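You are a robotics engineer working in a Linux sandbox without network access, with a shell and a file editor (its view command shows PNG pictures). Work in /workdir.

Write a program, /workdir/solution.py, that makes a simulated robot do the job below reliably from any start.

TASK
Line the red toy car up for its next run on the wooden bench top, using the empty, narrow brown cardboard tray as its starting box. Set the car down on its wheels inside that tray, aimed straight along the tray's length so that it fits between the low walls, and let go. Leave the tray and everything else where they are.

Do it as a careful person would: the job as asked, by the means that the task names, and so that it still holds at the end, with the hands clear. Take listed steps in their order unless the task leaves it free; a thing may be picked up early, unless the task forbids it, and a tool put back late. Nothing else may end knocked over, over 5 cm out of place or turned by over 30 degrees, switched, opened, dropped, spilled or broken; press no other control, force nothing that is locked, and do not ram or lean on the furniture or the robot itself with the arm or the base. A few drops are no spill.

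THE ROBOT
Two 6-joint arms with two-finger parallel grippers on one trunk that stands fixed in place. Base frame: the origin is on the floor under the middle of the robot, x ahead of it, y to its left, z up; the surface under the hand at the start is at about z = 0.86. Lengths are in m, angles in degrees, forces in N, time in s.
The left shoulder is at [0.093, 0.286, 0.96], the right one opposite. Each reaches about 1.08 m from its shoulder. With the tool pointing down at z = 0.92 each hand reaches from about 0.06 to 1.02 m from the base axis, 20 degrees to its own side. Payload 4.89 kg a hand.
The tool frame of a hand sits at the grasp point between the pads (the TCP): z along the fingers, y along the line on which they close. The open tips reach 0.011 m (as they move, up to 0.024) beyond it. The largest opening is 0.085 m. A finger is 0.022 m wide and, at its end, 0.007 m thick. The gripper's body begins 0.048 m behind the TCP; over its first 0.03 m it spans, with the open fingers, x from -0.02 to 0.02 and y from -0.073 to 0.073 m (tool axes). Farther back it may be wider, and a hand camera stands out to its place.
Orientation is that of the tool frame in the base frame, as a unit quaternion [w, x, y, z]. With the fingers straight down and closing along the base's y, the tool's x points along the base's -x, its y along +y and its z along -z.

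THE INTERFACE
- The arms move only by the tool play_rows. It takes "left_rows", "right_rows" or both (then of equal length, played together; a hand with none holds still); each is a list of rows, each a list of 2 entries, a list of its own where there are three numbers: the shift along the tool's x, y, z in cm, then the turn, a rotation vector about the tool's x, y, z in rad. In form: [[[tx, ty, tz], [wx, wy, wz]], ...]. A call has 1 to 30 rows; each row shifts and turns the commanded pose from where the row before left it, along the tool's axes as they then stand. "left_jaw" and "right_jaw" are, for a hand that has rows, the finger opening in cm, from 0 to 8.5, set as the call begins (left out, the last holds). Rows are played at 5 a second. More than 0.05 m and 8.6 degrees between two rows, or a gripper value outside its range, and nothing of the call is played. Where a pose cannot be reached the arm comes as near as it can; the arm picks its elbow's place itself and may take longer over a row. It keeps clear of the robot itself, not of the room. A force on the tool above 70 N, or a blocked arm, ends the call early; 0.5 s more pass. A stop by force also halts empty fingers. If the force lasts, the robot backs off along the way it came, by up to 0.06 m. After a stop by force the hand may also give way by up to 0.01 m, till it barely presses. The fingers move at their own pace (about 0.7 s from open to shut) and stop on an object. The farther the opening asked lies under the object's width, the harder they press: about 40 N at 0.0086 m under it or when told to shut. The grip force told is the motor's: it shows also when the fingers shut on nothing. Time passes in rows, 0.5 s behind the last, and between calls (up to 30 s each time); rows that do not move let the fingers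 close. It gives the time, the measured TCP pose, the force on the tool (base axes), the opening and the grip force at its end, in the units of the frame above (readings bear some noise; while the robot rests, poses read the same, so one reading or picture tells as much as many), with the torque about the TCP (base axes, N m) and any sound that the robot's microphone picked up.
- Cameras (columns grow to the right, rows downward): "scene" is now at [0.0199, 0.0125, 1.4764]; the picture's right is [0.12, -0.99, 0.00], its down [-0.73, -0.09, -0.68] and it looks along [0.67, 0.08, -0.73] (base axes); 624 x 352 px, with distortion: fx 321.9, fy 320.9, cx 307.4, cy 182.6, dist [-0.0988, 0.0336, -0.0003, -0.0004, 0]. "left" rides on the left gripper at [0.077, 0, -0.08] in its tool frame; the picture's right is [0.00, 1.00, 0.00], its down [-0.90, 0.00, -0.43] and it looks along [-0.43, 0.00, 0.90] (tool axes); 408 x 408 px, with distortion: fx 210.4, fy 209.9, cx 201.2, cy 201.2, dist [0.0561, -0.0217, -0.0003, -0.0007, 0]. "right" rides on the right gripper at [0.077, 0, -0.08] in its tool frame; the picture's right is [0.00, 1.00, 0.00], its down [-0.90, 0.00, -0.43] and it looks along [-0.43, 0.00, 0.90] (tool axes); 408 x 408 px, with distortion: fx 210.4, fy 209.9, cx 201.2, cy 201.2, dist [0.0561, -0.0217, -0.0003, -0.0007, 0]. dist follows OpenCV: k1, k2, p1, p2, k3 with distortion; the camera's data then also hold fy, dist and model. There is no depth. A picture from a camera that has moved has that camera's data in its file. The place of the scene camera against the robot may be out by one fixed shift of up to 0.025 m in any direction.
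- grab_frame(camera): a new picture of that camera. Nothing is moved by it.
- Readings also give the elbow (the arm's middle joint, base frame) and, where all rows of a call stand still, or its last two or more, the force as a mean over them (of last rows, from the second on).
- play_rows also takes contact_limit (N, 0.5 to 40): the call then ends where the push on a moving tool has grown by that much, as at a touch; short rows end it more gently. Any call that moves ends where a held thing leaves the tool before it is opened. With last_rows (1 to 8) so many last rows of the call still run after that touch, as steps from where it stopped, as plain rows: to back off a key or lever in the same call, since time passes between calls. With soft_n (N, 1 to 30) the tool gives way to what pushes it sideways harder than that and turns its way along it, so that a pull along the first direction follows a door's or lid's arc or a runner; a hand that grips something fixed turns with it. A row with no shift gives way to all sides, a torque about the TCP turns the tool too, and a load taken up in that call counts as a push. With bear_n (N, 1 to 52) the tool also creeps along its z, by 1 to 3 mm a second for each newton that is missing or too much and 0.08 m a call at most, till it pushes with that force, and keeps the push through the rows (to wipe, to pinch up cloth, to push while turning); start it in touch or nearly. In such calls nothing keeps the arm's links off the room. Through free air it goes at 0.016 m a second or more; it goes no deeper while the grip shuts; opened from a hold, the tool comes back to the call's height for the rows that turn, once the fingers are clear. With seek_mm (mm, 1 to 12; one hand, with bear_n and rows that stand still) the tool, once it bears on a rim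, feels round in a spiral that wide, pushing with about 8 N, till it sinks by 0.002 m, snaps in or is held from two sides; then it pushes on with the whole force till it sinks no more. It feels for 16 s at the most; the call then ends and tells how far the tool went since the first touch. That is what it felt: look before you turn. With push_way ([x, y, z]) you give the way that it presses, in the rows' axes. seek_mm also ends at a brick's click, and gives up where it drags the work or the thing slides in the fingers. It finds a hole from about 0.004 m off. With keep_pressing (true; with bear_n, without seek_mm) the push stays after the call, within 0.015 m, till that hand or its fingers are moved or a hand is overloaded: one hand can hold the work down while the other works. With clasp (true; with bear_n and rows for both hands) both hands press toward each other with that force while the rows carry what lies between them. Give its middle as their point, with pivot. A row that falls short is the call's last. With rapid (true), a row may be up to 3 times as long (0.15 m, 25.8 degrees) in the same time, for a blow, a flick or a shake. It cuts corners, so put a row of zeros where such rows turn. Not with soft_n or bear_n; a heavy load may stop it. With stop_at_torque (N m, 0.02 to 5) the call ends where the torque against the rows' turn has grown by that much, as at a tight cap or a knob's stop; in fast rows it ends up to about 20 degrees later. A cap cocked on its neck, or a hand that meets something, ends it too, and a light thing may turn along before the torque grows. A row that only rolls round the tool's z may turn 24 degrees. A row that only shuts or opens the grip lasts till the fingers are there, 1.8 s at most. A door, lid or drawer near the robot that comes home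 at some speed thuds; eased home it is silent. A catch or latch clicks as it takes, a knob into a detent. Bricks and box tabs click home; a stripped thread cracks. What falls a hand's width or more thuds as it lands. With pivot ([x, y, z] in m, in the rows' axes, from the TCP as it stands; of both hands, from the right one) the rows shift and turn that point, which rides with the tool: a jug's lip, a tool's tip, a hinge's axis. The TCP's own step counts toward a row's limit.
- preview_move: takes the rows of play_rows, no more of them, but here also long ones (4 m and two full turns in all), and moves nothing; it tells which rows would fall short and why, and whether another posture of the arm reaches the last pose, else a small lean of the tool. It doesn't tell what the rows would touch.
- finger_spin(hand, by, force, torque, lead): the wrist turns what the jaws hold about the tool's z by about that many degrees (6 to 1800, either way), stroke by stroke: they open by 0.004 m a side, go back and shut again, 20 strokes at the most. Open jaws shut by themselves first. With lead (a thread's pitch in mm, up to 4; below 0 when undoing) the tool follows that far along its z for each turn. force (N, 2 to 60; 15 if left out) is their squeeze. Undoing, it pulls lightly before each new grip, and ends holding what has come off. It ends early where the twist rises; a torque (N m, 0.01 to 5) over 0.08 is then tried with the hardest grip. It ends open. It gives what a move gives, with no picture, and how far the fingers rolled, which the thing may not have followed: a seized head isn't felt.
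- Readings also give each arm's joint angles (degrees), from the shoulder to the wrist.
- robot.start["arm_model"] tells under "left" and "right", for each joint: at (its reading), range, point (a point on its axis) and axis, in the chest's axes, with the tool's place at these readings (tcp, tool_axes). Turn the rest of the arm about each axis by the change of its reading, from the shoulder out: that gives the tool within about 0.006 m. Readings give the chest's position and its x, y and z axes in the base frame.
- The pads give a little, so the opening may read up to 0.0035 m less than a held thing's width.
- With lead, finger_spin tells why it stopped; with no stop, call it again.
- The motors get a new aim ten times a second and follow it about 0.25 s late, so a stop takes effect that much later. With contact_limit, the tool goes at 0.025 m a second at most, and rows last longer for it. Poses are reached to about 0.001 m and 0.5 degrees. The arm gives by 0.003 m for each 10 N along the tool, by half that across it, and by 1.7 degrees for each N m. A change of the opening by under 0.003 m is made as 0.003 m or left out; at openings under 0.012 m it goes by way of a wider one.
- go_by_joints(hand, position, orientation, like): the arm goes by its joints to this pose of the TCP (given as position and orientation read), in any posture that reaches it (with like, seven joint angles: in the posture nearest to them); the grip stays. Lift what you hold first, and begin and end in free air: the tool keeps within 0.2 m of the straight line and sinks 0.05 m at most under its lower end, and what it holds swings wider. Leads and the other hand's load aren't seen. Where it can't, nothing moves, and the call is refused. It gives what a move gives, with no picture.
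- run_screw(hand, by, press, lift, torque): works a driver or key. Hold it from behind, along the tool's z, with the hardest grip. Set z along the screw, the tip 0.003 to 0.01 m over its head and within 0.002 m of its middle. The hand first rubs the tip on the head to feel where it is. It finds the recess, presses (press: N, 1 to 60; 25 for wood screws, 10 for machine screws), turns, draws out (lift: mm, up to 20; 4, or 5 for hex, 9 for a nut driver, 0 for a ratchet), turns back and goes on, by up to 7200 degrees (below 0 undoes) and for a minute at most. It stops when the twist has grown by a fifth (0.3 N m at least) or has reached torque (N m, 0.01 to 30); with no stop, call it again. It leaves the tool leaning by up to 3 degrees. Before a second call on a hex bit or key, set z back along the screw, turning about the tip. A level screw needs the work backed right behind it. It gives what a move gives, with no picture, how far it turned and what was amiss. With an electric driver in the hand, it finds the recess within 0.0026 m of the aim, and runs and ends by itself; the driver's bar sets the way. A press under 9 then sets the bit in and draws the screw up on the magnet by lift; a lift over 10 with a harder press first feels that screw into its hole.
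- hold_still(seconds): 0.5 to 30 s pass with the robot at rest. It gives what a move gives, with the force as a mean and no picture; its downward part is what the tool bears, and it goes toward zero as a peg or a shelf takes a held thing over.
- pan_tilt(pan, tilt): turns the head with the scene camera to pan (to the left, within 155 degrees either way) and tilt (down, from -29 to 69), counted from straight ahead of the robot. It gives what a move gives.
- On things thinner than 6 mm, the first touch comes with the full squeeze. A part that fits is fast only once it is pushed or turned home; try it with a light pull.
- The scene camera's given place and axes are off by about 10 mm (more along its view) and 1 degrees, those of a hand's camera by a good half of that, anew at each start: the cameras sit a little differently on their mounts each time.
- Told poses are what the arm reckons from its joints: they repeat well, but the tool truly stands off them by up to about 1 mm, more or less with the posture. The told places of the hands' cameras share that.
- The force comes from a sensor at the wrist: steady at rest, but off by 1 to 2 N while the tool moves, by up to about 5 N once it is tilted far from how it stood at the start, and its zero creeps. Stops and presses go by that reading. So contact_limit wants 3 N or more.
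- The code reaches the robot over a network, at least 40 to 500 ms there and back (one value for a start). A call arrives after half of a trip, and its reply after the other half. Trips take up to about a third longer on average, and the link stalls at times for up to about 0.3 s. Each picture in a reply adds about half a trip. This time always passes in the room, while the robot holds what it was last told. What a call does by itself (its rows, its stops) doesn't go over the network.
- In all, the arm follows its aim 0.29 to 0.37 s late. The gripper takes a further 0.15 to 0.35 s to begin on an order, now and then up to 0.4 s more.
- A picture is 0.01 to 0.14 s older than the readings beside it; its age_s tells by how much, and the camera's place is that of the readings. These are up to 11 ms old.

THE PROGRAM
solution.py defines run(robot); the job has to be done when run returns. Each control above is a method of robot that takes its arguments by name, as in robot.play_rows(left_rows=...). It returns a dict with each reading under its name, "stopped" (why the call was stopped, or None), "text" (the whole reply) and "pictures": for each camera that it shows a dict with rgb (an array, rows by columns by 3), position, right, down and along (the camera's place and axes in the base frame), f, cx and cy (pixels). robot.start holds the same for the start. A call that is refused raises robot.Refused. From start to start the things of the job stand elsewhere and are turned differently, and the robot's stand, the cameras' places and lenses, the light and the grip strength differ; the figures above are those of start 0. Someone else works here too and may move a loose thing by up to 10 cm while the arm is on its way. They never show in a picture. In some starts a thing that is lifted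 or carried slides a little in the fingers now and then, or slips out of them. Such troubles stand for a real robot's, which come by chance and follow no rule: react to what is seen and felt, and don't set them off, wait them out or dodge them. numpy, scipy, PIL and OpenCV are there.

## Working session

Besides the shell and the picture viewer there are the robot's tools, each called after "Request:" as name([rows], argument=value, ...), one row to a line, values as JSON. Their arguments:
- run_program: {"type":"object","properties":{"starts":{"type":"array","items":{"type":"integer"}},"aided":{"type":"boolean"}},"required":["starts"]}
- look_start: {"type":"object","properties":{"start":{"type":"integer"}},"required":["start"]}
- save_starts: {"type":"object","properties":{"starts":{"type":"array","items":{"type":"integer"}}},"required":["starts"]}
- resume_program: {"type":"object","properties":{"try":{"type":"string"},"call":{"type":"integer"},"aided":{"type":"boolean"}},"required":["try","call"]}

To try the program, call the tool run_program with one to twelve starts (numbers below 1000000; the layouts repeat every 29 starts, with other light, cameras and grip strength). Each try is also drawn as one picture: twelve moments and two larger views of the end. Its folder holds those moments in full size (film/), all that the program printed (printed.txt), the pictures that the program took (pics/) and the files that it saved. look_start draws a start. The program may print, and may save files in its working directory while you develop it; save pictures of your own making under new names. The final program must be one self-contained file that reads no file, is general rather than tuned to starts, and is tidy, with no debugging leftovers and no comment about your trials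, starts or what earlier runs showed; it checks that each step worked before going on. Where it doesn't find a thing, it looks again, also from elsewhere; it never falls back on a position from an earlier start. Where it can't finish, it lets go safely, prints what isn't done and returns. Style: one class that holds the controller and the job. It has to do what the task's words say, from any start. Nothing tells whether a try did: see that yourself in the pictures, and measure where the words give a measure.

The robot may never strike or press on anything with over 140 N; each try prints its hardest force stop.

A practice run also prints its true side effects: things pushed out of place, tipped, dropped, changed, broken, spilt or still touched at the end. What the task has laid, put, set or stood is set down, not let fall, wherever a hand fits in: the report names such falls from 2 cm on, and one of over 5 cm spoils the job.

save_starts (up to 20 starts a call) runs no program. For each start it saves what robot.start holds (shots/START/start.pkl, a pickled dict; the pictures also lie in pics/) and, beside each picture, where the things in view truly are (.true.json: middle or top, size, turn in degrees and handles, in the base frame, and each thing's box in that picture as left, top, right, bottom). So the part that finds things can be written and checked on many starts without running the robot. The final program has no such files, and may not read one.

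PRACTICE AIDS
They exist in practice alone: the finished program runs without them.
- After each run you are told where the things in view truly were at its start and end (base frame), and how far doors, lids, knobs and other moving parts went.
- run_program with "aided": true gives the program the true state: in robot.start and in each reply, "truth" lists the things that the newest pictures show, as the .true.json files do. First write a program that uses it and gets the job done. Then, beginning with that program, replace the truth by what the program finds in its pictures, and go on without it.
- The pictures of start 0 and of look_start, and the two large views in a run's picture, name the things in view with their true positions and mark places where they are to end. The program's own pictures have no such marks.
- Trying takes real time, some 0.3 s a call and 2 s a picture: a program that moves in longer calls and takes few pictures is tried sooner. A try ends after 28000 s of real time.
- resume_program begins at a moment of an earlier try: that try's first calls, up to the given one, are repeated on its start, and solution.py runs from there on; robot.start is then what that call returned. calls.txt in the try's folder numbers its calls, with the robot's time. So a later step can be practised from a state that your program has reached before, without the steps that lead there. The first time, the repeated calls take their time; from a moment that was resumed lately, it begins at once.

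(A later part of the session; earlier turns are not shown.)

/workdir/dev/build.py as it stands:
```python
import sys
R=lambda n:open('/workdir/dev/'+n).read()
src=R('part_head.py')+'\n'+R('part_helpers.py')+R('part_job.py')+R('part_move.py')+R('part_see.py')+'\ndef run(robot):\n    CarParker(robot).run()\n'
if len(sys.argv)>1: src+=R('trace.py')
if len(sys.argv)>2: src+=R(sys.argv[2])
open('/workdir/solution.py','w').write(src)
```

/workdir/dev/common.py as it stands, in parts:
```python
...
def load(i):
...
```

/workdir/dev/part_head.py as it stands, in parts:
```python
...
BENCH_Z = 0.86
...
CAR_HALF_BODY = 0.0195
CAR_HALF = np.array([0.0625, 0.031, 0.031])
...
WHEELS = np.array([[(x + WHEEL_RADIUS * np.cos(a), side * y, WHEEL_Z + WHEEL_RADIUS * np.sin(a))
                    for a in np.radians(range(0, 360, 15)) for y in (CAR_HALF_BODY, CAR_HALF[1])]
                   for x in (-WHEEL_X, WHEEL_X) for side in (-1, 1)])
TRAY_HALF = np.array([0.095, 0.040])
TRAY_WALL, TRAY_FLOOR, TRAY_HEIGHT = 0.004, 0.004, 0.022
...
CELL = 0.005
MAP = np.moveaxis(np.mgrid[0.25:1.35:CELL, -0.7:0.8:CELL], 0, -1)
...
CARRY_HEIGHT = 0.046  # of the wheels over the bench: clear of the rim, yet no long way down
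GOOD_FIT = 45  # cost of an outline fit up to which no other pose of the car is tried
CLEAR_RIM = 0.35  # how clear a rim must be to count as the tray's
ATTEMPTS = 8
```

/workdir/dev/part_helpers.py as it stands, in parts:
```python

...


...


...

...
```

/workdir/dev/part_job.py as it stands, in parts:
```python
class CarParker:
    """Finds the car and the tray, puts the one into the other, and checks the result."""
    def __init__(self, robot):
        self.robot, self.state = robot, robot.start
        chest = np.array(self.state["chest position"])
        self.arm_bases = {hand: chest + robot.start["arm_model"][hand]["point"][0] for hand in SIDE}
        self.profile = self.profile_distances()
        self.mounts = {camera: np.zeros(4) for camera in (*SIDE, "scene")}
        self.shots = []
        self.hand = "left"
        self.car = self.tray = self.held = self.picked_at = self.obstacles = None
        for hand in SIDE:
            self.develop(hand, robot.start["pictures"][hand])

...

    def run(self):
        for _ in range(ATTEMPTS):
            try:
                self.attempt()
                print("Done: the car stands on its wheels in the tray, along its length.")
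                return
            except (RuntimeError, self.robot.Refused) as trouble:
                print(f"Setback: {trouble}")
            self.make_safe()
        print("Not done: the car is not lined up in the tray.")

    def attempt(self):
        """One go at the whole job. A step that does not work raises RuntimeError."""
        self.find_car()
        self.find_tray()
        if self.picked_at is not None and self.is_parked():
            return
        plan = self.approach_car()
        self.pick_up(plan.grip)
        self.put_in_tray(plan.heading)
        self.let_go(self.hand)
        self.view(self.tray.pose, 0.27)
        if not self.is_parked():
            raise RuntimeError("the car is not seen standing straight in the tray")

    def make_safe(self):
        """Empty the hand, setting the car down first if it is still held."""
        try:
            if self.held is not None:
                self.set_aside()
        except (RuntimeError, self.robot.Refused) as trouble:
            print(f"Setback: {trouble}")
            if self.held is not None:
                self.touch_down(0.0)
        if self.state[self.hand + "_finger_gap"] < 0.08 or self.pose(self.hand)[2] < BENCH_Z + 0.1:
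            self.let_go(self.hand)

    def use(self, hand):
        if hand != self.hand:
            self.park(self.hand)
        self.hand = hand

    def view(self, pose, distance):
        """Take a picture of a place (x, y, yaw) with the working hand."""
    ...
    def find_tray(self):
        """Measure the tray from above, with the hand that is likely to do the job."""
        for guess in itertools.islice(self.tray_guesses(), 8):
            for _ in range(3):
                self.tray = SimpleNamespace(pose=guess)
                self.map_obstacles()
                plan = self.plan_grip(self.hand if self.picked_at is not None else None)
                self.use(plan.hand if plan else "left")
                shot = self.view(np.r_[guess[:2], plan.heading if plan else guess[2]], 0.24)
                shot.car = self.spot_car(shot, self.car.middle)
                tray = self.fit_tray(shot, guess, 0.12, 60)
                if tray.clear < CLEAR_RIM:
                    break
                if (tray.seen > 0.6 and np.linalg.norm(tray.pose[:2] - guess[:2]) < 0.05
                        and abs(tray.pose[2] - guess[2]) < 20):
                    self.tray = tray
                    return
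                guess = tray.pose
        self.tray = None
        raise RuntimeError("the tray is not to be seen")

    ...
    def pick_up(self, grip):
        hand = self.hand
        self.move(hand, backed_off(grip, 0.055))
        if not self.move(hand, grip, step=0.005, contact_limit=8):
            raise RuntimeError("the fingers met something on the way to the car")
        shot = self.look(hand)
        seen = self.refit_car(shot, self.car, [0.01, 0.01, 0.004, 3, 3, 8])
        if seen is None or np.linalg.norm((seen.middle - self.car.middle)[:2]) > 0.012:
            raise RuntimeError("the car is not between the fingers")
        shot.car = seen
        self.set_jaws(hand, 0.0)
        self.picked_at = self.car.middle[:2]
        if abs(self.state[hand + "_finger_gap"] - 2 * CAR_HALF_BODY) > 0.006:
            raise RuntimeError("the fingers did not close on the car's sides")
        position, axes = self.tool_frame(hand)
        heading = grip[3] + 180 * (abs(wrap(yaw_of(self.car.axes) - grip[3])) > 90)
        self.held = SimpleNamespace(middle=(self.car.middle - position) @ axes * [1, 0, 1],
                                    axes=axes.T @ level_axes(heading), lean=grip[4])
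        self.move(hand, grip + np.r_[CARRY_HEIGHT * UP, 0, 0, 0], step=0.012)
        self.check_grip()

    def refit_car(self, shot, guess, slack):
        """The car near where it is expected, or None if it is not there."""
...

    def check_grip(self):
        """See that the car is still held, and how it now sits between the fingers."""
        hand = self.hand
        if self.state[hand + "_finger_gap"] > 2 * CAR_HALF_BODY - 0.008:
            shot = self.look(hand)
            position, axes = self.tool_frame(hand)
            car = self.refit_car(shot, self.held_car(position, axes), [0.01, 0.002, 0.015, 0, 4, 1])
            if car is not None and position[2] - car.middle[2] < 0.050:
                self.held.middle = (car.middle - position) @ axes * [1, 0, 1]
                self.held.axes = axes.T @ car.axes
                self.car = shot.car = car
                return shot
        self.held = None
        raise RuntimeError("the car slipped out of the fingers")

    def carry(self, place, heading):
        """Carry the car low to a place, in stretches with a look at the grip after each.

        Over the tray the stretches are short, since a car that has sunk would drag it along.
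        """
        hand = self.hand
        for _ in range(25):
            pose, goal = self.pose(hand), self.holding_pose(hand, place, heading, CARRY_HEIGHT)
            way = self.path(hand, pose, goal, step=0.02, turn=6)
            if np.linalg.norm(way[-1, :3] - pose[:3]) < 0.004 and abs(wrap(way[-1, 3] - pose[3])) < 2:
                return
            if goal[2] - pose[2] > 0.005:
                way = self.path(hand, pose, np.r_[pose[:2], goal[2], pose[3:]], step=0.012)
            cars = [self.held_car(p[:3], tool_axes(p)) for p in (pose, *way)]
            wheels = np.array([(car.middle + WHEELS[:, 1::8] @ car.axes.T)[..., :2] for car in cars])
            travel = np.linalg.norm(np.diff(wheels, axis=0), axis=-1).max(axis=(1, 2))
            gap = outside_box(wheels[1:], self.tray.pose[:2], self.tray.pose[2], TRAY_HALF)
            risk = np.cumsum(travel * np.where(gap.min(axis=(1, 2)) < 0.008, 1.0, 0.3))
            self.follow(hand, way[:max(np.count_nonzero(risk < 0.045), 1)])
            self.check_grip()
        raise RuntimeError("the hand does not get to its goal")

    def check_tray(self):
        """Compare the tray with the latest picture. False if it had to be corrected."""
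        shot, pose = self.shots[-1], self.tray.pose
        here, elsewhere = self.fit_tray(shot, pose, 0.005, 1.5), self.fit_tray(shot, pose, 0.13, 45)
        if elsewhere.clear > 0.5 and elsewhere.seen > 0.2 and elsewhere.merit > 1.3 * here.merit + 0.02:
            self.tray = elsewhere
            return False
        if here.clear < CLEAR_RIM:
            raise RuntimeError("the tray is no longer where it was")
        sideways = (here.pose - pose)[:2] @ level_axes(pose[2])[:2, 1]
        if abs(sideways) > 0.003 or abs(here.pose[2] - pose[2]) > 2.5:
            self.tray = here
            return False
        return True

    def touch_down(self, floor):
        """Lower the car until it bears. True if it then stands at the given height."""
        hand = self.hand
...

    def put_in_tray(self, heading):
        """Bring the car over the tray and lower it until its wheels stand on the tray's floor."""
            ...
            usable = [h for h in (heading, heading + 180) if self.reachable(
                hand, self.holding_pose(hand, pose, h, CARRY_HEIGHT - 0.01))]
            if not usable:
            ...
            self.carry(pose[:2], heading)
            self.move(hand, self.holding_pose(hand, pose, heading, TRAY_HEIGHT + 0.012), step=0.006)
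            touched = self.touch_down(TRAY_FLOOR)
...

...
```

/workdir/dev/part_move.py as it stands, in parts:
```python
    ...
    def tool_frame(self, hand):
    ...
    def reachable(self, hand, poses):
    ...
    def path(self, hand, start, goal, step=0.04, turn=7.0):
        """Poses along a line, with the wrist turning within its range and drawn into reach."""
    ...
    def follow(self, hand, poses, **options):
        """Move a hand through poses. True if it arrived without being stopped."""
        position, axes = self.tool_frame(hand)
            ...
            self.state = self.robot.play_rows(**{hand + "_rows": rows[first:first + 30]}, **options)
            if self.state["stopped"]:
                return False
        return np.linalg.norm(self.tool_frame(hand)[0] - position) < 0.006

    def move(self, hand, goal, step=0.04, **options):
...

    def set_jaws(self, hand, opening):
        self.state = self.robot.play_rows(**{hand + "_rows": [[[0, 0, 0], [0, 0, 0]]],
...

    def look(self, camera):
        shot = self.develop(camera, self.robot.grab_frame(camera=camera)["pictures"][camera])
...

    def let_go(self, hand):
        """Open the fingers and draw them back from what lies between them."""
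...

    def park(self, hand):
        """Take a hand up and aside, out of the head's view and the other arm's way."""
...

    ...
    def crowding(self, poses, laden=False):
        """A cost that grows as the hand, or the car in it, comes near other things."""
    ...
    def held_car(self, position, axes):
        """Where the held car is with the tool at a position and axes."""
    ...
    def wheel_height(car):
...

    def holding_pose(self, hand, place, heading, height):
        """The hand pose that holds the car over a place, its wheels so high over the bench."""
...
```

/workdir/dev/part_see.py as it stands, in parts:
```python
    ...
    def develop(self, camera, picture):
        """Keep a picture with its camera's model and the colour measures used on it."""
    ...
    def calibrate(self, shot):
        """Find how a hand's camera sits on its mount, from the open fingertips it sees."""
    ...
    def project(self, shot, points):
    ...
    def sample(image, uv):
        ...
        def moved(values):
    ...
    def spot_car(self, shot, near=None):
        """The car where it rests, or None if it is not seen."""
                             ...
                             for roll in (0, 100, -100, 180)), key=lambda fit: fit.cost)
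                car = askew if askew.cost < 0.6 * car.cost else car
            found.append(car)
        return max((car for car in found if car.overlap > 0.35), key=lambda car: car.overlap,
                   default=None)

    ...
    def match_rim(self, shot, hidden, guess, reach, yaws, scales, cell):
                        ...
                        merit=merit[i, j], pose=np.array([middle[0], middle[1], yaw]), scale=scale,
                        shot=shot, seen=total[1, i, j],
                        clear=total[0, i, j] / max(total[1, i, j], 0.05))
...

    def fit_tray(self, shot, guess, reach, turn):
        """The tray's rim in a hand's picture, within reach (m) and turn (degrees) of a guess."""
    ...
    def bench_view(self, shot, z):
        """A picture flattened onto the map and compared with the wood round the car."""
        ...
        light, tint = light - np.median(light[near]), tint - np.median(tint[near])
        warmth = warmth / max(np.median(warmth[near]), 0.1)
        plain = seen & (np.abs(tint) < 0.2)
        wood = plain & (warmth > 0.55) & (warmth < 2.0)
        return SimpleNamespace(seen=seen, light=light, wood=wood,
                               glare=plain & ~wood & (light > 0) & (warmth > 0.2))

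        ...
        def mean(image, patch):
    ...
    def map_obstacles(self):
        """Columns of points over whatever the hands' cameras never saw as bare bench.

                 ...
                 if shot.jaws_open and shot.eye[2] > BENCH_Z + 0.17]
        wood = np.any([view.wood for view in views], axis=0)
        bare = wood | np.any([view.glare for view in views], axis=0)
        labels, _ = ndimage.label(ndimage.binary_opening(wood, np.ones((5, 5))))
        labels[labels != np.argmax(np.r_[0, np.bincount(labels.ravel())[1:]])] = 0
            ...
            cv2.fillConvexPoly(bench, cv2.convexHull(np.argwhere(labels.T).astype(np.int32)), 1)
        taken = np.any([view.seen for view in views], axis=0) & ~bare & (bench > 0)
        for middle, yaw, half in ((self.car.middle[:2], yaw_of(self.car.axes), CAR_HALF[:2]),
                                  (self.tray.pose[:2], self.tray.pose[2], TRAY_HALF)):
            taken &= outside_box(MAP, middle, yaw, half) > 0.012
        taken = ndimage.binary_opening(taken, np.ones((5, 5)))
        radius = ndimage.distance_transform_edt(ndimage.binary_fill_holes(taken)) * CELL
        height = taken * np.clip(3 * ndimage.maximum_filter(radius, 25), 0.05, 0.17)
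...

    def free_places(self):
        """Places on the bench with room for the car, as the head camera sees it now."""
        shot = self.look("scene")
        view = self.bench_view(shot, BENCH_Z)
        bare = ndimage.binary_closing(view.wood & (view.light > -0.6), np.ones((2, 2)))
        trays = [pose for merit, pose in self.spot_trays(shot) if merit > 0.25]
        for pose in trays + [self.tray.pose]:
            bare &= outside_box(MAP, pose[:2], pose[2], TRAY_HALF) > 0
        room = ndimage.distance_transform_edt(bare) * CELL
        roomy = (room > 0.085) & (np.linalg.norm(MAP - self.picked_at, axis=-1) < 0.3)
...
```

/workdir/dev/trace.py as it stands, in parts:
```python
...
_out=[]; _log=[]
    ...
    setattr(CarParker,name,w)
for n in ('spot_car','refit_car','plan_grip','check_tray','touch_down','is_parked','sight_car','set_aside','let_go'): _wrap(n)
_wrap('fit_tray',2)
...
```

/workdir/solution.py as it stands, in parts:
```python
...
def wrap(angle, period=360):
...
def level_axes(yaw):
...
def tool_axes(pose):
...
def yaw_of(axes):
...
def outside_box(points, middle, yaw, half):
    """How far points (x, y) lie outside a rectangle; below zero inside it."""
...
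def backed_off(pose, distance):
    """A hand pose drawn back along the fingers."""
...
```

View /workdir/runs/009_start34/film.png

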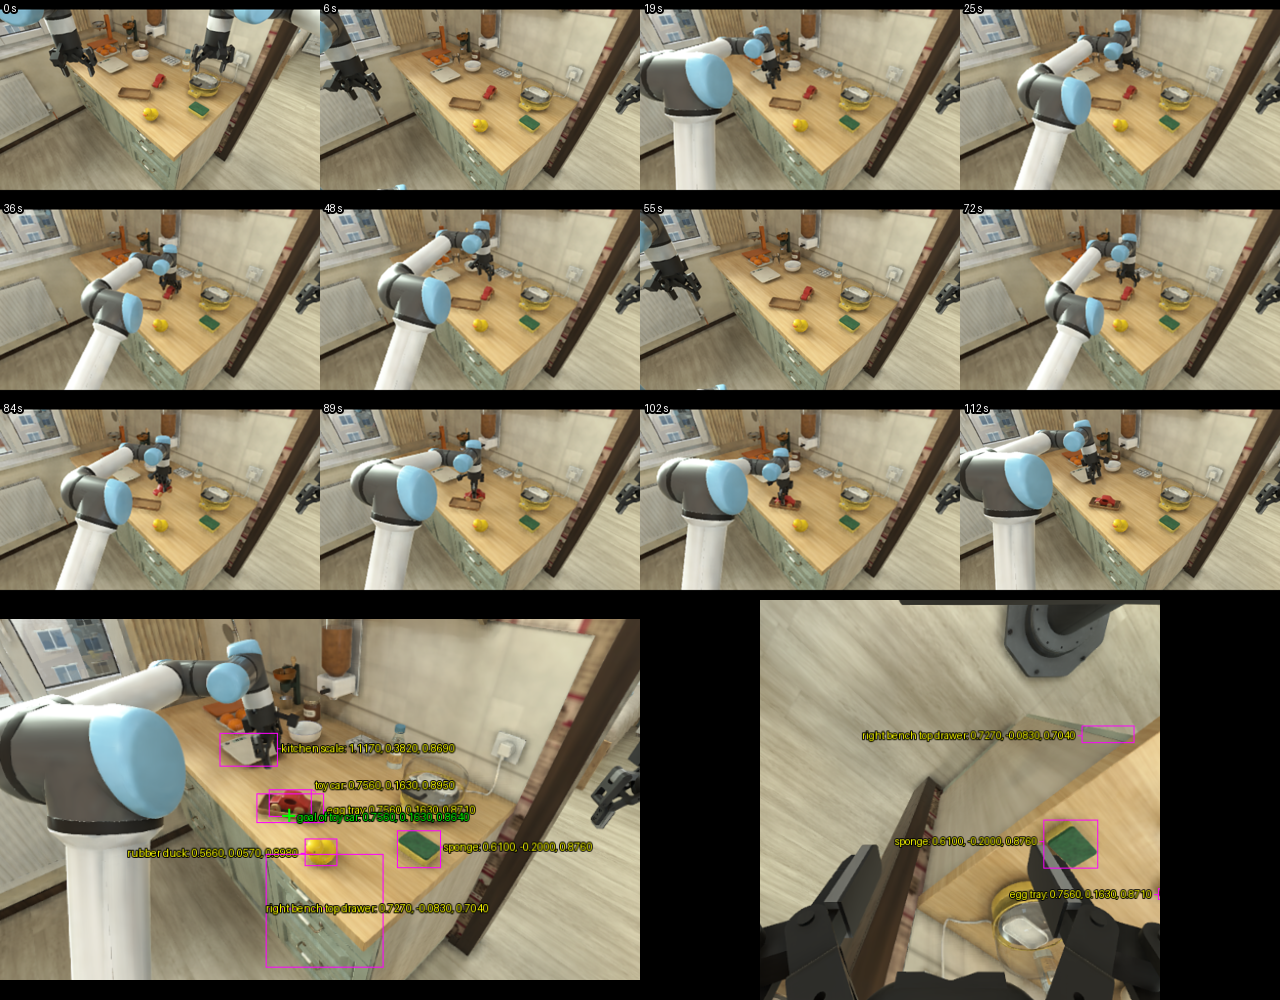

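```bash
cd /workdir; cut -c1-150 runs/009_start36/trace.txt | head -28; cut -c1-200 runs/009_start36/calls.txt | sed -n 10,46p; python3 - <<'E'
import pickle,numpy as np
d=pickle.load(open('runs/009_start36/log.pkl','rb'))
for i,l in enumerate(d['log']):
    s=l['state']; t=[x for x in l['truth'] if x['name']=='toy car']
    print(i,s['time'],s['left_position'],s['left_finger_gap'],s['left_grip_force'],s['left_wrist_force'],t and t[0].get('centre'))
E
```

```text
       pic 0 scene TRUE toy car [0.812, 0.06, 0.891] 3.0 0 TRUE egg tray [0.676, 0.228, 0.864] 133.0 
   5.8 spot_car() car[0.806  0.0469 0.891 ] yaw 3.5 tilt 0.0 cost 2 ov 0.78
   5.8 plan_grip() plan left cost 4 [0.806 0.047 0.906 3.535 0.    0.   ] -> 315
       pic 1 left TRUE toy car [0.812, 0.06, 0.891] 3.0 0 TRUE egg tray [0.676, 0.228, 0.864] 133.0 
  10.9 spot_car() car[0.8122 0.0602 0.8889] yaw 2.7 tilt 0.0 cost 25 ov 0.86
  10.9 fit_tray(0.12, 60) tray[  0.6747   0.2307 132.75  ] sc 1.000 merit 0.74 seen 1.00 clear 0.74
  10.9 plan_grip() plan left cost -11 [0.806 0.047 0.906 3.535 0.    0.   ] -> 313
       pic 2 left TRUE toy car [0.812, 0.06, 0.891] 3.0 0 TRUE egg tray [0.676, 0.228, 0.864] 133.0 
  14.4 spot_car() car[0.8117 0.0614 0.889 ] yaw 3.6 tilt 0.0 cost 12 ov 0.91
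  14.4 sight_car() 0.01572074301543113
  14.4 plan_grip() plan left cost -11 [0.812 0.061 0.904 3.598 0.    0.   ] -> 313
       pic 3 left TRUE toy car [0.812, 0.06, 0.891] 3.0 0 TRUE egg tray [0.676, 0.228, 0.864] 133.0 
  17.1 spot_car() car[0.8126 0.0611 0.8881] yaw 3.8 tilt 0.0 cost 13 ov 0.94
  17.1 sight_car() 0.0014159574079452954
       pic 4 left TRUE toy car [0.812, 0.06, 0.891] 3.0 0 TRUE egg tray [0.676, 0.228, 0.864] 133.0 
  21.5 refit_car() car[0.8128 0.0613 0.8885] yaw 3.8 tilt 1.6 cost 12 ov 0.93
       pic 5 left TRUE toy car [0.813, 0.061, 0.902] 3.0 1 TRUE egg tray [0.676, 0.228, 0.864] 133.0 
  25.3 refit_car() car[0.8125 0.0618 0.899 ] yaw 3.6 tilt 1.9 cost 22 ov 0.93
  25.3 fit_tray(0.012, 3) tray[  0.6744   0.2304 133.    ] sc 1.000 merit 0.74 seen 1.00 clear 0.74
       pic 6 left TRUE toy car [0.813, 0.061, 0.941] 3.0 1 TRUE egg tray [0.676, 0.228, 0.864] 133.0 
  27.1 refit_car() car[0.8132 0.0619 0.939 ] yaw 4.0 tilt 1.8 cost 22 ov 0.93
       pic 7 left TRUE toy car [0.777, 0.105, 0.94] -13.0 1 TRUE egg tray [0.676, 0.228, 0.864] 133.0 
  28.5 refit_car() car[0.7769 0.1061 0.9379] yaw -12.3 tilt 2.5 cost 27 ov 0.93
       pic 8 left TRUE toy car [0.766, 0.119, 0.941] -19.0 1 TRUE egg tray [0.676, 0.228, 0.864] 133.0 
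  29.5 refit_car() car[0.766  0.1208 0.939 ] yaw -17.9 tilt 2.1 cost 32 ov 0.93
       pic 9 left TRUE toy car [0.755, 0.134, 0.94] -24.0 1 TRUE egg tray [0.676, 0.228, 0.864] 133.0 
  30.5 refit_car() car[0.7543 0.1362 0.9384] yaw -23.2 tilt 2.1 cost 38 ov 0.92
       pic 10 left TRUE toy car [0.743, 0.148, 0.94] -30.0 1 TRUE egg tray [0.676, 0.228, 0.864] 133.0 
10 17.2 s grab_frame
11 18.4 s play_rows
12 21.5 s play_rows
13 21.5 s grab_frame
14 23.8 s play_rows
15 25.3 s play_rows
16 25.3 s grab_frame
17 27.1 s play_rows
18 27.1 s grab_frame
19 28.5 s play_rows
20 28.5 s grab_frame
21 29.5 s play_rows
22 29.5 s grab_frame
23 30.5 s play_rows
24 30.5 s grab_frame
25 31.5 s play_rows
26 31.5 s grab_frame
27 32.5 s play_rows
28 32.5 s grab_frame
29 33.5 s play_rows
30 33.5 s grab_frame
31 34.5 s play_rows
32 34.5 s grab_frame
33 36.3 s play_rows
34 36.4 s grab_frame
35 37.5 s play_rows
36 37.6 s grab_frame
37 39.1 s play_rows
38 40.8 s play_rows
39 42.1 s play_rows
40 44.9 s play_rows
41 46.0 s pan_tilt
42 46.0 s grab_frame
43 50.9 s play_rows
44 51.0 s grab_frame
45 53.5 s play_rows
46 53.6 s grab_frame
0 5.8 [0.3998, 0.45, 1.1701] 0.0851 0.0 [0.5, -0.3, 0.6] [0.812, 0.06, 0.891]
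1 10.9 [0.7004, 0.1825, 1.0175] 0.0851 0.0 [0.1, 0.2, 0.0] [0.812, 0.06, 0.891]
2 14.4 [0.8069, 0.0473, 1.0554] 0.0851 0.1 [0.4, -0.1, 0.2] [0.812, 0.06, 0.891]
3 17.1 [0.8113, 0.0597, 0.9736] 0.0851 0.0 [0.0, 0.1, 0.5] [0.812, 0.06, 0.891]
4 21.5 [0.8122, 0.0609, 0.9028] 0.0851 0.0 [0.3, 0.2, 0.3] [0.812, 0.06, 0.891]
5 25.3 [0.812, 0.0612, 0.9486] 0.0381 33.1 [0.4, 0.3, -0.9] [0.813, 0.061, 0.902]
6 27.1 [0.8124, 0.0615, 0.9882] 0.0381 32.4 [0.0, 0.4, -1.0] [0.813, 0.061, 0.941]
7 28.5 [0.7764, 0.1058, 0.987] 0.0381 33.1 [0.5, -0.1, -0.7] [0.777, 0.105, 0.94]
8 29.5 [0.7657, 0.1199, 0.9882] 0.0381 33.3 [0.3, -0.2, -0.8] [0.766, 0.119, 0.941]
9 30.5 [0.754, 0.1356, 0.9872] 0.0381 32.7 [0.7, -0.1, -0.5] [0.755, 0.134, 0.94]
10 31.5 [0.7427, 0.1495, 0.9873] 0.0381 32.3 [0.4, -0.3, -0.5] [0.743, 0.148, 0.94]
11 32.5 [0.7317, 0.1645, 0.988] 0.0381 32.5 [0.4, 0.3, -1.0] [0.732, 0.163, 0.941]
12 33.5 [0.7203, 0.179, 0.9871] 0.0381 33.0 [0.2, 0.2, -0.5] [0.721, 0.177, 0.94]
13 34.5 [0.7081, 0.1935, 0.9882] 0.0381 33.1 [0.6, 0.5, -0.9] [0.708, 0.192, 0.941]
14 36.3 [0.6858, 0.2183, 0.9875] 0.0381 32.6 [0.5, 0.0, -1.0] [0.686, 0.217, 0.94]
15 37.5 [0.6751, 0.2302, 0.9879] 0.0381 32.5 [0.2, 0.1, -0.6] [0.676, 0.229, 0.941]
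16 46.0 [0.4, 0.4495, 1.1692] 0.0851 0.0 [0.2, 0.1, -0.1] [0.68, 0.224, 0.895]
17 50.9 [0.6508, 0.2601, 1.0172] 0.0851 0.2 [-0.4, 0.7, -0.1] [0.68, 0.224, 0.895]
18 53.5 [0.6505, 0.2565, 1.0175] 0.0851 0.0 [0.1, 0.4, 0.1] [0.68, 0.224, 0.895]
```

```bash
cd /workdir; cat > dev/summ.py <<'E'
import pickle,numpy as np,sys,glob,re
for f in sorted(glob.glob(f'/workdir/runs/{sys.argv[1]}_start*'),key=lambda s:int(s.split('start')[1])):
    try: d=pickle.load(open(f+'/log.pkl','rb'))
    except Exception as e: print(f,'nolog'); continue
    tr=open(f+'/trace.txt').read()
    first={};moved=set();sl=[];gripped=False;out=[]
    for i,l in enumerate(d['log']):
        s=l['state']
        hand=l['cam']
        if hand!='scene' and s[hand+'_finger_gap']<0.05: gripped=True
        for t in l['truth'] or []:
            if 'centre' not in t or t['name'] in('sugar cube',): continue
            if t['name']=='toy car' and gripped:
                if hand!='scene' and 0.03<s[hand+'_finger_gap']<0.05: sl.append(round((s[hand+'_position'][2]-t['centre'][2])*1000))
                continue
            p=np.array(t['centre']); q=first.setdefault(t['name'],p)
            if np.linalg.norm(p-q)>0.004 and t['name'] in ('toy car','egg tray','rubber duck','sponge','egg boiler','kitchen scale','bottle of boiled water') and t['name'] not in moved:
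                moved.add(t['name']); out.append(f"MOVED {t['name']} pic{i} {np.round(p-q,3)}")
    cl=[float(x) for x in re.findall(r'fit_tray\(0.005.*clear ([\d.-]+)',tr)]
    cl2=[float(x) for x in re.findall(r'fit_tray\(0.(?:12|03),.*clear ([\d.-]+)',tr)]
    co=[int(x) for x in re.findall(r'spot_car.*cost (\d+)',tr)]
    ov=[float(x) for x in re.findall(r'refit_car.*ov ([\d.]+)',tr)]
    print(f.split('/')[-1],'pics',len(d['log']),'hang',sl and (sl[0],max(sl)),'clr',cl,cl2,'spotcost',max(co or [0]),'minov',min(ov or [1]),'corr',tr.count('check_tray() False'),*out)
E
python3 dev/summ.py 009
```

```text
009_start29 pics 14 hang (10, 10) clr [0.54, 0.44] [0.66, 0.63] spotcost 47 minov 0.83 corr 0
009_start30 pics 15 hang (13, 14) clr [0.81, 0.48] [0.83, 0.76] spotcost 38 minov 0.75 corr 0
009_start31 pics 14 hang (15, 16) clr [0.7, 0.56] [0.77, 0.65] spotcost 44 minov 0.85 corr 0
009_start32 pics 15 hang (11, 15) clr [0.53, 0.6] [0.75, 0.81] spotcost 57 minov 0.81 corr 0
009_start33 pics 17 hang (12, 12) clr [0.65, 0.64] [0.66, 0.69] spotcost 19 minov 0.8 corr 0
009_start34 pics 25 hang (14, 19) clr [0.71, 0.59] [0.64, 0.76, 0.79, 0.68] spotcost 51 minov 0.84 corr 0
009_start35 pics 12 hang (16, 16) clr [0.4, 0.59] [0.59, 0.53] spotcost 25 minov 0.87 corr 0
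009_start36 pics 19 hang (47, 48) clr [0.79] [0.74, 0.69, 0.71, 0.71] spotcost 59 minov 0.91 corr 0
009_start37 pics 19 hang (14, 14) clr [0.64, 0.5] [0.75, 0.68] spotcost 56 minov 0.79 corr 0
009_start38 pics 14 hang (15, 16) clr [0.74, 0.53] [0.74, 0.66] spotcost 61 minov 0.88 corr 0
009_start39 pics 15 hang (11, 12) clr [0.81, 0.66] [0.79, 0.81] spotcost 40 minov 0.87 corr 0
009_start40 pics 14 hang (15, 16) clr [0.67, 0.45] [0.61, 0.68] spotcost 20 minov 0.83 corr 0
```

```bash
cd /workdir/dev; cp -r /workdir/dev /tmp/dev_backup_1; python3 - <<'E'
import re
def sub(fn,a,b):
    s=open(fn).read(); assert s.count(a)==1,(fn,a,s.count(a)); open(fn,'w').write(s.replace(a,b))
def cut(fn,start,end,new):
    s=open(fn).read(); i=s.index(start); j=s.index(end,i) if end else len(s); open(fn,'w').write(s[:i]+new+s[j:])
J='part_job.py'
cut(J,'    def run(self):','    def attempt(self):','''    def run(self):
        for _ in range(ATTEMPTS):
            if self.succeeds(self.attempt):
                print("Done: the car stands on its wheels in the tray, along its length.")
                return
            self.make_safe()
        print("Not done: the car is not lined up in the tray.")

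    def succeeds(self, step):
        """Run a step. One that does not work raises RuntimeError."""
        try:
            step()
            return True
        except (RuntimeError, self.robot.Refused) as trouble:
            print(f"Setback: {trouble}")
            return False

''')
sub(J,'"""One go at the whole job. A step that does not work raises RuntimeError."""','"""One go at the whole job, from wherever things now stand."""')
sub(J,'''        self.let_go(self.hand)
        self.view(self.tray.pose, 0.27)''','''        self.let_go()
        self.view(self.tray.pose, 0.27)''')
cut(J,'    def make_safe(self):','    def use(self, hand):','''    def make_safe(self):
        """Empty the hand, setting the car down first if it is still held."""
        for step in (self.carry_aside, self.touch_down):
            if self.held is not None and self.grips_something():
                self.succeeds(step)
        if self.gap() < 0.08 or self.pose(self.hand)[2] < BENCH_Z + 0.1:
            self.succeeds(self.let_go)

''')
sub(J,'''                shot.car = self.spot_car(shot, self.car.middle)
                tray = self.fit_tray(shot, guess, 0.12, 60)''','''                shot.car = self.spot_car(shot, self.car.middle)
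                if shot.car is not None and shot.car.overlap > 0.75:
                    self.car = shot.car
                tray = self.fit_tray(shot, guess, 0.12, 60)''')
sub(J,'''        self.set_jaws(hand, 0.0)
        self.picked_at = self.car.middle[:2]
        if abs(self.state[hand + "_finger_gap"] - 2 * CAR_HALF_BODY) > 0.006:''','''        self.set_jaws(0.0)
        self.picked_at = self.car.middle[:2]
        if abs(self.gap() - 2 * CAR_HALF_BODY) > 0.006:''')
cut(J,'    def check_grip(self):','    def check_tray(self):','''    def check_grip(self):
        """See that the car is still held, and how it now sits between the fingers."""
        for _ in range(2):
            if not self.grips_something():
                raise RuntimeError("the car slipped out of the fingers")
            shot = self.look(self.hand)
            position, axes = self.tool_frame(self.hand)
            car = self.refit_car(shot, self.held_car(position, axes), [0.01, 0.002, 0.015, 0, 4, 1])
            if car is not None:
                self.held.middle = (car.middle - position) @ axes * [1, 0, 1]
                self.held.axes = axes.T @ car.axes
                self.car = shot.car = car
                return
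            self.state = self.robot.hold_still(seconds=0.5)
        raise RuntimeError("the car does not sit in the fingers as it did")

    def tray_distance(self, car):
        """How far the car's nearest wheel is from the tray, seen from above."""
        wheels = (car.middle + WHEELS @ car.axes.T)[..., :2]
        return outside_box(wheels, self.tray.pose[:2], self.tray.pose[2], TRAY_HALF).min()

    def carry(self, place, heading):
        """Carry the car low to a place, in stretches with a look at the grip after each.

        Over the tray the stretches are short, since a car that has sunk would drag it along.
        """
        hand = self.hand
        for _ in range(30):
            pose, goal = self.pose(hand), self.holding_pose(place, heading, CARRY_HEIGHT)
            if pose[2] - self.car.middle[2] > LOOSE_GRIP and self.tray_distance(self.car) > 0.01:
                self.touch_down()
                self.let_go()
                raise RuntimeError("the car slid to the fingertips and has to be gripped anew")
            way = self.path(hand, pose, goal, step=0.02, turn=6)
            if np.linalg.norm(way[-1, :3] - pose[:3]) < 0.004 and abs(wrap(way[-1, 3] - pose[3])) < 2:
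                return
            if goal[2] - pose[2] > 0.005:
                way = self.path(hand, pose, np.r_[pose[:2], goal[2], pose[3:]], step=0.012)
            cars = [self.held_car(p[:3], tool_axes(p)) for p in (pose, *way)]
            wheels = [car.middle + WHEELS.mean(axis=1) @ car.axes.T for car in cars]
            travel = np.linalg.norm(np.diff(wheels, axis=0)[..., :2], axis=-1).max(axis=1)
            risk = travel * [1.0 if self.tray_distance(car) < 0.008 else 0.3 for car in cars[1:]]
            self.follow(hand, way[:max(np.count_nonzero(np.cumsum(risk) < 0.045), 1)])
            self.check_grip()
        raise RuntimeError("the hand does not get to its goal")

''')
sub(J,'''        if here.clear < CLEAR_RIM:
            raise RuntimeError("the tray is no longer where it was")''','''        if here.clear < CLEAR_RIM:
            self.tray.doubt = 0.1
            raise RuntimeError("the tray is no longer where it was")''')
cut(J,'    def touch_down(self, floor):','    def put_in_tray','''    def touch_down(self):
        """Lower the held car until it bears on something."""
        pose = self.pose(self.hand)
        pose[2] = BENCH_Z + 0.03
        self.move(self.hand, pose, step=0.003, contact_limit=5)
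        if not self.state["stopped"]:
            raise RuntimeError("the car did not touch down")

''')
sub(J,'''self.holding_pose(hand, pose, h, CARRY_HEIGHT - 0.01))]''','''self.holding_pose(pose, h, CARRY_HEIGHT - 0.01))]''')
cut(J,'            self.move(hand, self.holding_pose(hand, pose, heading, TRAY_HEIGHT',None,'''            self.move(hand, self.holding_pose(pose, heading, TRAY_HEIGHT + 0.012), step=0.006)
            self.touch_down()
            self.check_grip()
            if self.check_tray() and self.wheel_height(self.car) < TRAY_FLOOR + 0.009:
                return
        raise RuntimeError("the car does not go down between the tray's walls")

    def carry_aside(self):
        """Carry the car over the bare bench, to where the next grip on it is easier."""
        hand = self.hand
        pose, options = self.pose(hand), []
        for place, room in [*self.free_places(), (self.picked_at, 0.0)]:
            stretch = np.linalg.norm(place - self.arm_bases["left"][:2])
            for turn in range(-90, 91, 30):
                goal = self.holding_pose(place, pose[3] + turn, CARRY_HEIGHT)
                if self.reachable(hand, goal):
                    options.append((np.linalg.norm(goal[:2] - pose[:2]) + abs(turn) / 900
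                                    + 3 * max(stretch - 0.85, 0) - 4 * min(room, 0.12)
                                    + self.crowding(self.path(hand, pose, goal), laden=True) / 100,
                                    place, goal[3]))
        if not options:
            raise RuntimeError("there is no free place in reach")
        self.carry(*min(options, key=lambda option: option[0])[1:])
''')
sub(J,'self.car = self.tray = self.held = self.picked_at = self.obstacles = None','self.car = self.tray = self.held = self.picked_at = self.obstacles = self.bare = None')
sub(J,'self.tray = SimpleNamespace(pose=guess)','self.tray = SimpleNamespace(pose=guess, doubt=0.1)')
M='part_move.py'
sub(M,'''        """Move a hand through poses. True if it arrived without being stopped."""''','''        """Move a hand through poses. True if it arrived. Only a touch asked for may stop it."""''')
sub(M,'''            if self.state["stopped"]:
                return False''','''            if self.state["stopped"]:
                if "contact_limit" in options:
                    return False
                raise RuntimeError(self.state["stopped"])''')
cut(M,'    def set_jaws(','    def look(','''    def set_jaws(self, opening):
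        self.state = self.robot.play_rows(**{self.hand + "_rows": [[[0, 0, 0], [0, 0, 0]]],
                                             self.hand + "_jaw": 100 * opening})

    def gap(self):
        return self.state[self.hand + "_finger_gap"]

    def grips_something(self):
        return self.gap() > 0.015 and self.state[self.hand + "_grip_force"] > 5

''')
cut(M,'    def let_go(','    def park(','''    def let_go(self):
        """Open the fingers and draw them back from what lies between them."""
        if self.grips_something():
            self.set_jaws(min(self.gap() + 0.022, 0.085))
        self.held = None
        self.move(self.hand, backed_off(self.pose(self.hand), 0.08), step=0.02)
        self.set_jaws(0.085)

''')
sub(M,'def holding_pose(self, hand, place, heading, height):','def holding_pose(self, place, heading, height):')
S='part_see.py'
sub(S,'''                car = askew if askew.cost < 0.6 * car.cost else car
''','''                car = askew if askew.cost < 0.6 * car.cost else car
            car.middle[2] -= min(self.wheel_height(car), 0)
''')
sub(S,'shot=shot, seen=total[1, i, j],','shot=shot, doubt=0.0, seen=total[1, i, j],')
sub(S,'''        ray_dummy''' if False else '''        taken = np.any([view.seen for view in views], axis=0) & ~bare & (bench > 0)
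        for middle, yaw, half in ((self.car.middle[:2], yaw_of(self.car.axes), CAR_HALF[:2]),
                                  (self.tray.pose[:2], self.tray.pose[2], TRAY_HALF)):
            taken &= outside_box(MAP, middle, yaw, half) > 0.012
        taken = ndimage.binary_opening(taken, np.ones((5, 5)))
''','''        at_car = outside_box(MAP, self.car.middle[:2], yaw_of(self.car.axes), CAR_HALF[:2]) < 0.012
        at_tray = outside_box(MAP, self.tray.pose[:2], self.tray.pose[2], TRAY_HALF) < 0.012
        taken = np.any([view.seen for view in views], axis=0) & ~bare & (bench > 0)
        taken = ndimage.binary_opening(taken & ~at_car & ~at_tray, np.ones((5, 5)))
        self.bare = ndimage.binary_closing(wood | at_car, np.ones((3, 3))) & (bench > 0) & ~taken
''')
cut(S,'    def free_places(self):',None,'''    def free_places(self):
        """Places on the bench with room for the car, each with the radius of that room."""
        tray = self.tray
        bare = self.bare & (outside_box(MAP, tray.pose[:2], tray.pose[2], TRAY_HALF) > tray.doubt)
        places, room = MAP[::4, ::4], ndimage.distance_transform_edt(bare)[::4, ::4] * CELL
        roomy = (room > 0.08) & (np.linalg.norm(places - self.picked_at, axis=-1) < 0.3)
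        return zip(places[roomy], room[roomy])

''')
sub('part_head.py','GOOD_FIT = 45','LOOSE_GRIP = 0.032  # depth of the car\'s middle under the TCP at which only its roof is held\nGOOD_FIT = 45')
sub('trace.py',"'set_aside'","'carry_aside'")
E
cat > t_map.py <<'E'
import sys,pickle,numpy as np,cv2,glob
sys.path.insert(0,'/workdir')
import importlib.util
spec=importlib.util.spec_from_file_location('sol','/workdir/solution.py'); S=importlib.util.module_from_spec(spec); spec.loader.exec_module(S)
from types import SimpleNamespace as N
ims=[]
for f in sys.argv[1:]:
    d=pickle.load(open(f+'/log.pkl','rb'))
    j=S.CarParker(N(start=d['start']))
    for l in d['log']:
        j.state=l['state']
        if l['cam']!='scene' and j.state[l['cam']+'_finger_gap']<0.08: break
        sh=j.develop(l['cam'],l['pic'])
        if sh.jaws_open: j.calibrate(sh)
    T=d['log'][0]['truth']; c=[t for t in T if t['name']=='toy car'][0]; t=[t for t in T if t['name']=='egg tray'][0]
    j.car=N(middle=np.array(c['centre']),axes=S.level_axes(c['yaw'])); j.tray=N(pose=np.r_[t.get('top',t.get('centre'))[:2],t['yaw']],doubt=0)
    j.picked_at=j.car.middle[:2]; j.map_obstacles()
    im=np.zeros(S.MAP.shape[:2]+(3,),np.uint8); im[j.bare]=(90,140,190)
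    ij=lambda p:(int(round((p[1]+0.7)/S.CELL)),int(round((p[0]-0.25)/S.CELL)))
    if j.obstacles is not None:
        for p in j.obstacles.data: cv2.circle(im,ij(p),1,(0,0,int(60+(p[2]-0.86)*1100)),-1)
    im[np.abs(S.outside_box(S.MAP,j.tray.pose[:2],j.tray.pose[2],S.TRAY_HALF))<0.003]=(255,255,255)
    im[np.abs(S.outside_box(S.MAP,j.car.middle[:2],c['yaw'],S.CAR_HALF[:2]))<0.003]=(255,0,255)
    for p,r in j.free_places(): cv2.circle(im,ij(p),1,(0,255,0),-1)
    ims.append(np.ascontiguousarray(im[::-1,::-1]))
while len(ims)%4: ims.append(ims[0]*0)
cv2.imwrite('/tmp/map.png',np.vstack([np.hstack(ims[i:i+4]) for i in range(0,len(ims),4)]))
E
python3 build.py dev; python3 t_map.py /workdir/runs/009_start*
```

```text
(no output)
```

View /tmp/map.png

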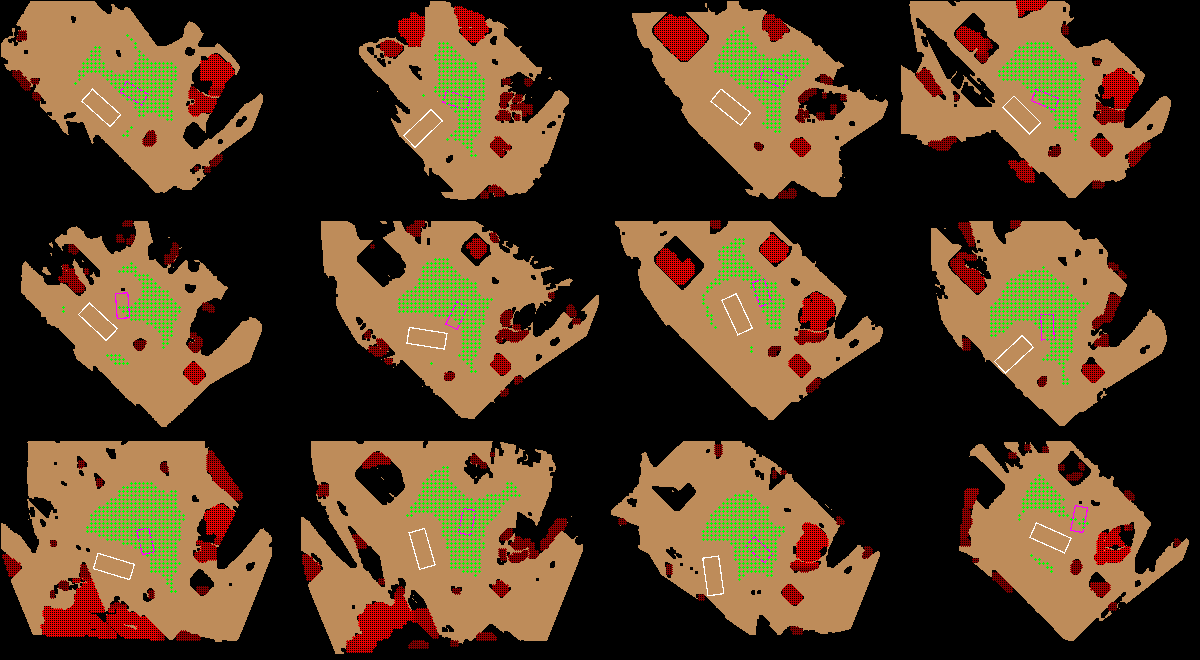

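```bash
cd /workdir/dev; cat > ed.py <<'E'
def sub(fn,a,b):
    fn='/workdir/dev/'+fn; s=open(fn).read(); assert s.count(a)==1,(fn,a,s.count(a)); open(fn,'w').write(s.replace(a,b))
def cut(fn,start,end,new):
    fn='/workdir/dev/'+fn; s=open(fn).read(); i=s.index(start); j=s.index(end,i) if end else len(s); open(fn,'w').write(s[:i]+new+s[j:])
J,M,S,H='part_job.py','part_move.py','part_see.py','part_head.py'
E
python3 - <<'E'
from ed import *
sub(S,'''        warmth = warmth / max(np.median(warmth[near]), 0.1)
        plain = seen & (np.abs(tint) < 0.2)
        wood = plain & (warmth > 0.55) & (warmth < 2.0)
        return SimpleNamespace(seen=seen, light=light, wood=wood,
                               glare=plain & ~wood & (light > 0) & (warmth > 0.2))''','''        usual = max(np.median(warmth[near]), 0.1)
        plain = seen & (np.abs(tint) < 0.2)
        wood = plain & (warmth > 0.55 * usual) & (warmth < 2.0 * usual)
        return SimpleNamespace(seen=seen, light=light, wood=wood,
                               surely_wood=wood & (warmth > usual - 0.18),
                               glare=plain & ~wood & (light > 0) & (warmth > 0.2 * usual))''')
sub(S,'''        wood = np.any([view.wood for view in views], axis=0)
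        bare = wood | np.any([view.glare for view in views], axis=0)
''','''        wood = np.any([view.surely_wood for view in views], axis=0)
        bare = np.any([view.wood | view.glare for view in views], axis=0)
''')
E
python3 build.py dev; python3 t_map.py /workdir/runs/009_start*
```

```text
(no output)
```

View /tmp/map.png

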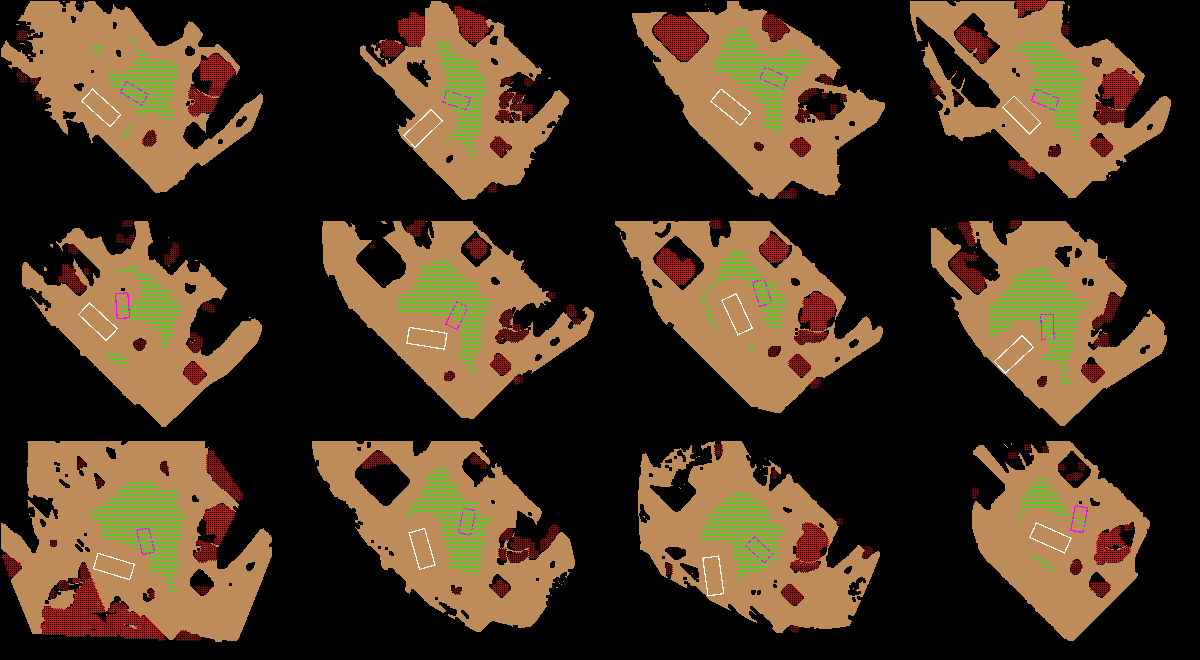

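```bash
cd /workdir/dev; cat > /tmp/t.py <<'E'
import sys; sys.argv=['x','/workdir/runs/009_start37']
exec(open('/workdir/dev/t_map.py').read())
o=[];o2=[]
for sh in j.shots:
    if sh.jaws_open and sh.eye[2]>1.03:
        v=j.bench_view(sh,0.86); print(sh.camera,(v.seen&(np.linalg.norm(S.MAP-j.car.middle[:2],axis=-1)<0.2)).sum())
        im=np.zeros(v.seen.shape+(3,),np.uint8); im[v.seen]=60; im[v.wood]=(0,100,200); im[v.surely_wood]=(0,200,255); o.append(im[::-1,::-1])
        w=j.sample(sh.warmth,j.project(sh,np.dstack([S.MAP,np.full(S.MAP.shape[:2],0.86)])))
        o2.append(cv2.applyColorMap(np.clip(w*200,0,255).astype(np.uint8),cv2.COLORMAP_JET)[::-1,::-1])
cv2.imwrite('/tmp/map.png',np.vstack([np.hstack(o),np.hstack(o2)]))
E
python3 /tmp/t.py
```

```text
left 2742
right 3693
left 1857
left 4538
left 3909
```

View /tmp/map.png

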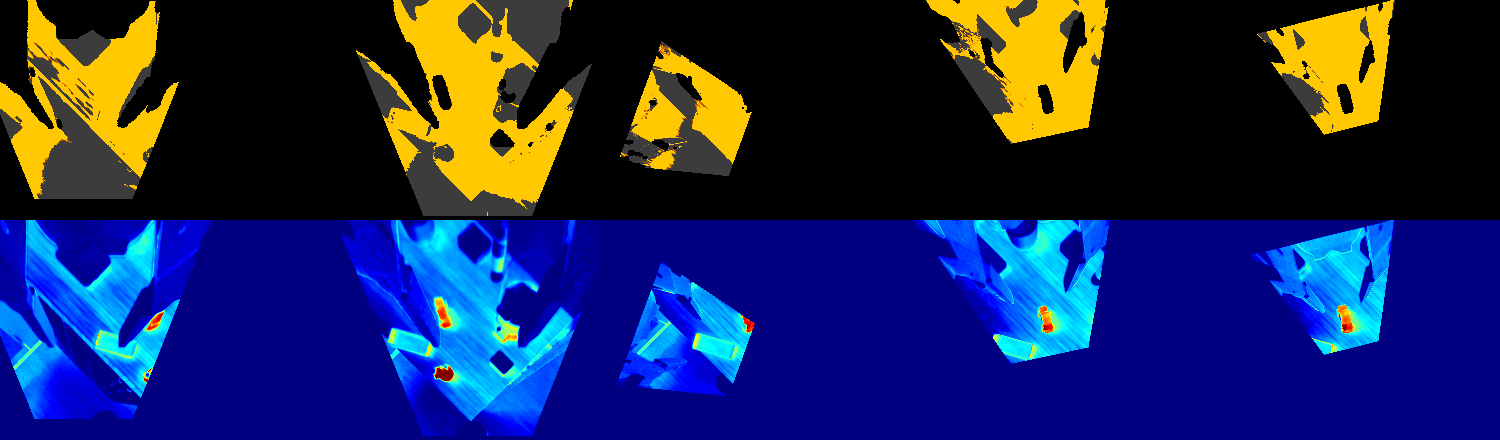

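```bash
cd /workdir/dev; python3 - <<'E'
from ed import *
sub(S,'''        usual = max(np.median(warmth[near]), 0.1)
        plain = seen & (np.abs(tint) < 0.2)
        wood = plain & (warmth > 0.55 * usual) & (warmth < 2.0 * usual)
        return SimpleNamespace(seen=seen, light=light, wood=wood,
                               surely_wood=wood & (warmth > usual - 0.18),
                               glare=plain & ~wood & (light > 0) & (warmth > 0.2 * usual))''','''        warmth = warmth / max(np.median(warmth[near]), 0.1)
        plain = seen & (np.abs(tint) < 0.2)
        wood = plain & (warmth > 0.55) & (warmth < 2.0)
        return SimpleNamespace(seen=seen, light=light, wood=wood,
                               glare=plain & ~wood & (light > 0) & (warmth > 0.2))''')
sub(S,'''        wood = np.any([view.surely_wood for view in views], axis=0)
        bare = np.any([view.wood | view.glare for view in views], axis=0)
''','''        wood = np.any([view.wood for view in views], axis=0)
        bare = wood | np.any([view.glare for view in views], axis=0)
''')
sub(S,'''"""Places on the bench with room for the car, each with the radius of that room."""''','''"""Places near where the car stood that have room for it, each with that room's radius."""''')
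sub(S,'self.picked_at, axis=-1) < 0.3)','self.picked_at, axis=-1) < 0.2)')
sub(J,'np.linalg.norm(goal[:2] - pose[:2]) + abs(turn) / 900','np.linalg.norm(place - self.picked_at) + abs(turn) / 900')
sub(J,'''        self.picked_at = self.car.middle[:2]
''','''        if self.picked_at is None or self.tray_distance(self.car) > 0.03:
            self.picked_at = self.car.middle[:2]
''')
E
cat > x_drop.py <<'E'

def _go(j):
    rng=np.random.default_rng(int(j.state['pictures']['scene']['rgb'].sum()))
    lim=rng.uniform(-0.036,0.01); done=[]
    orig=j.follow
    def follow(hand,poses,**o):
        if not done and j.held is not None and j.tray_distance(j.car)<lim+0.012 and np.linalg.norm(poses[-1][:2]-j.pose(hand)[:2])>0.008:
            done.append(1); _out.append('DROP'); 
            orig(hand,poses,**{hand+'_jaw':4.6}); j.set_jaws(0.0); return True
        return orig(hand,poses,**o)
    j.follow=follow
    j.run()
E
python3 build.py dev x_drop.py
```

```text
(no output)
```

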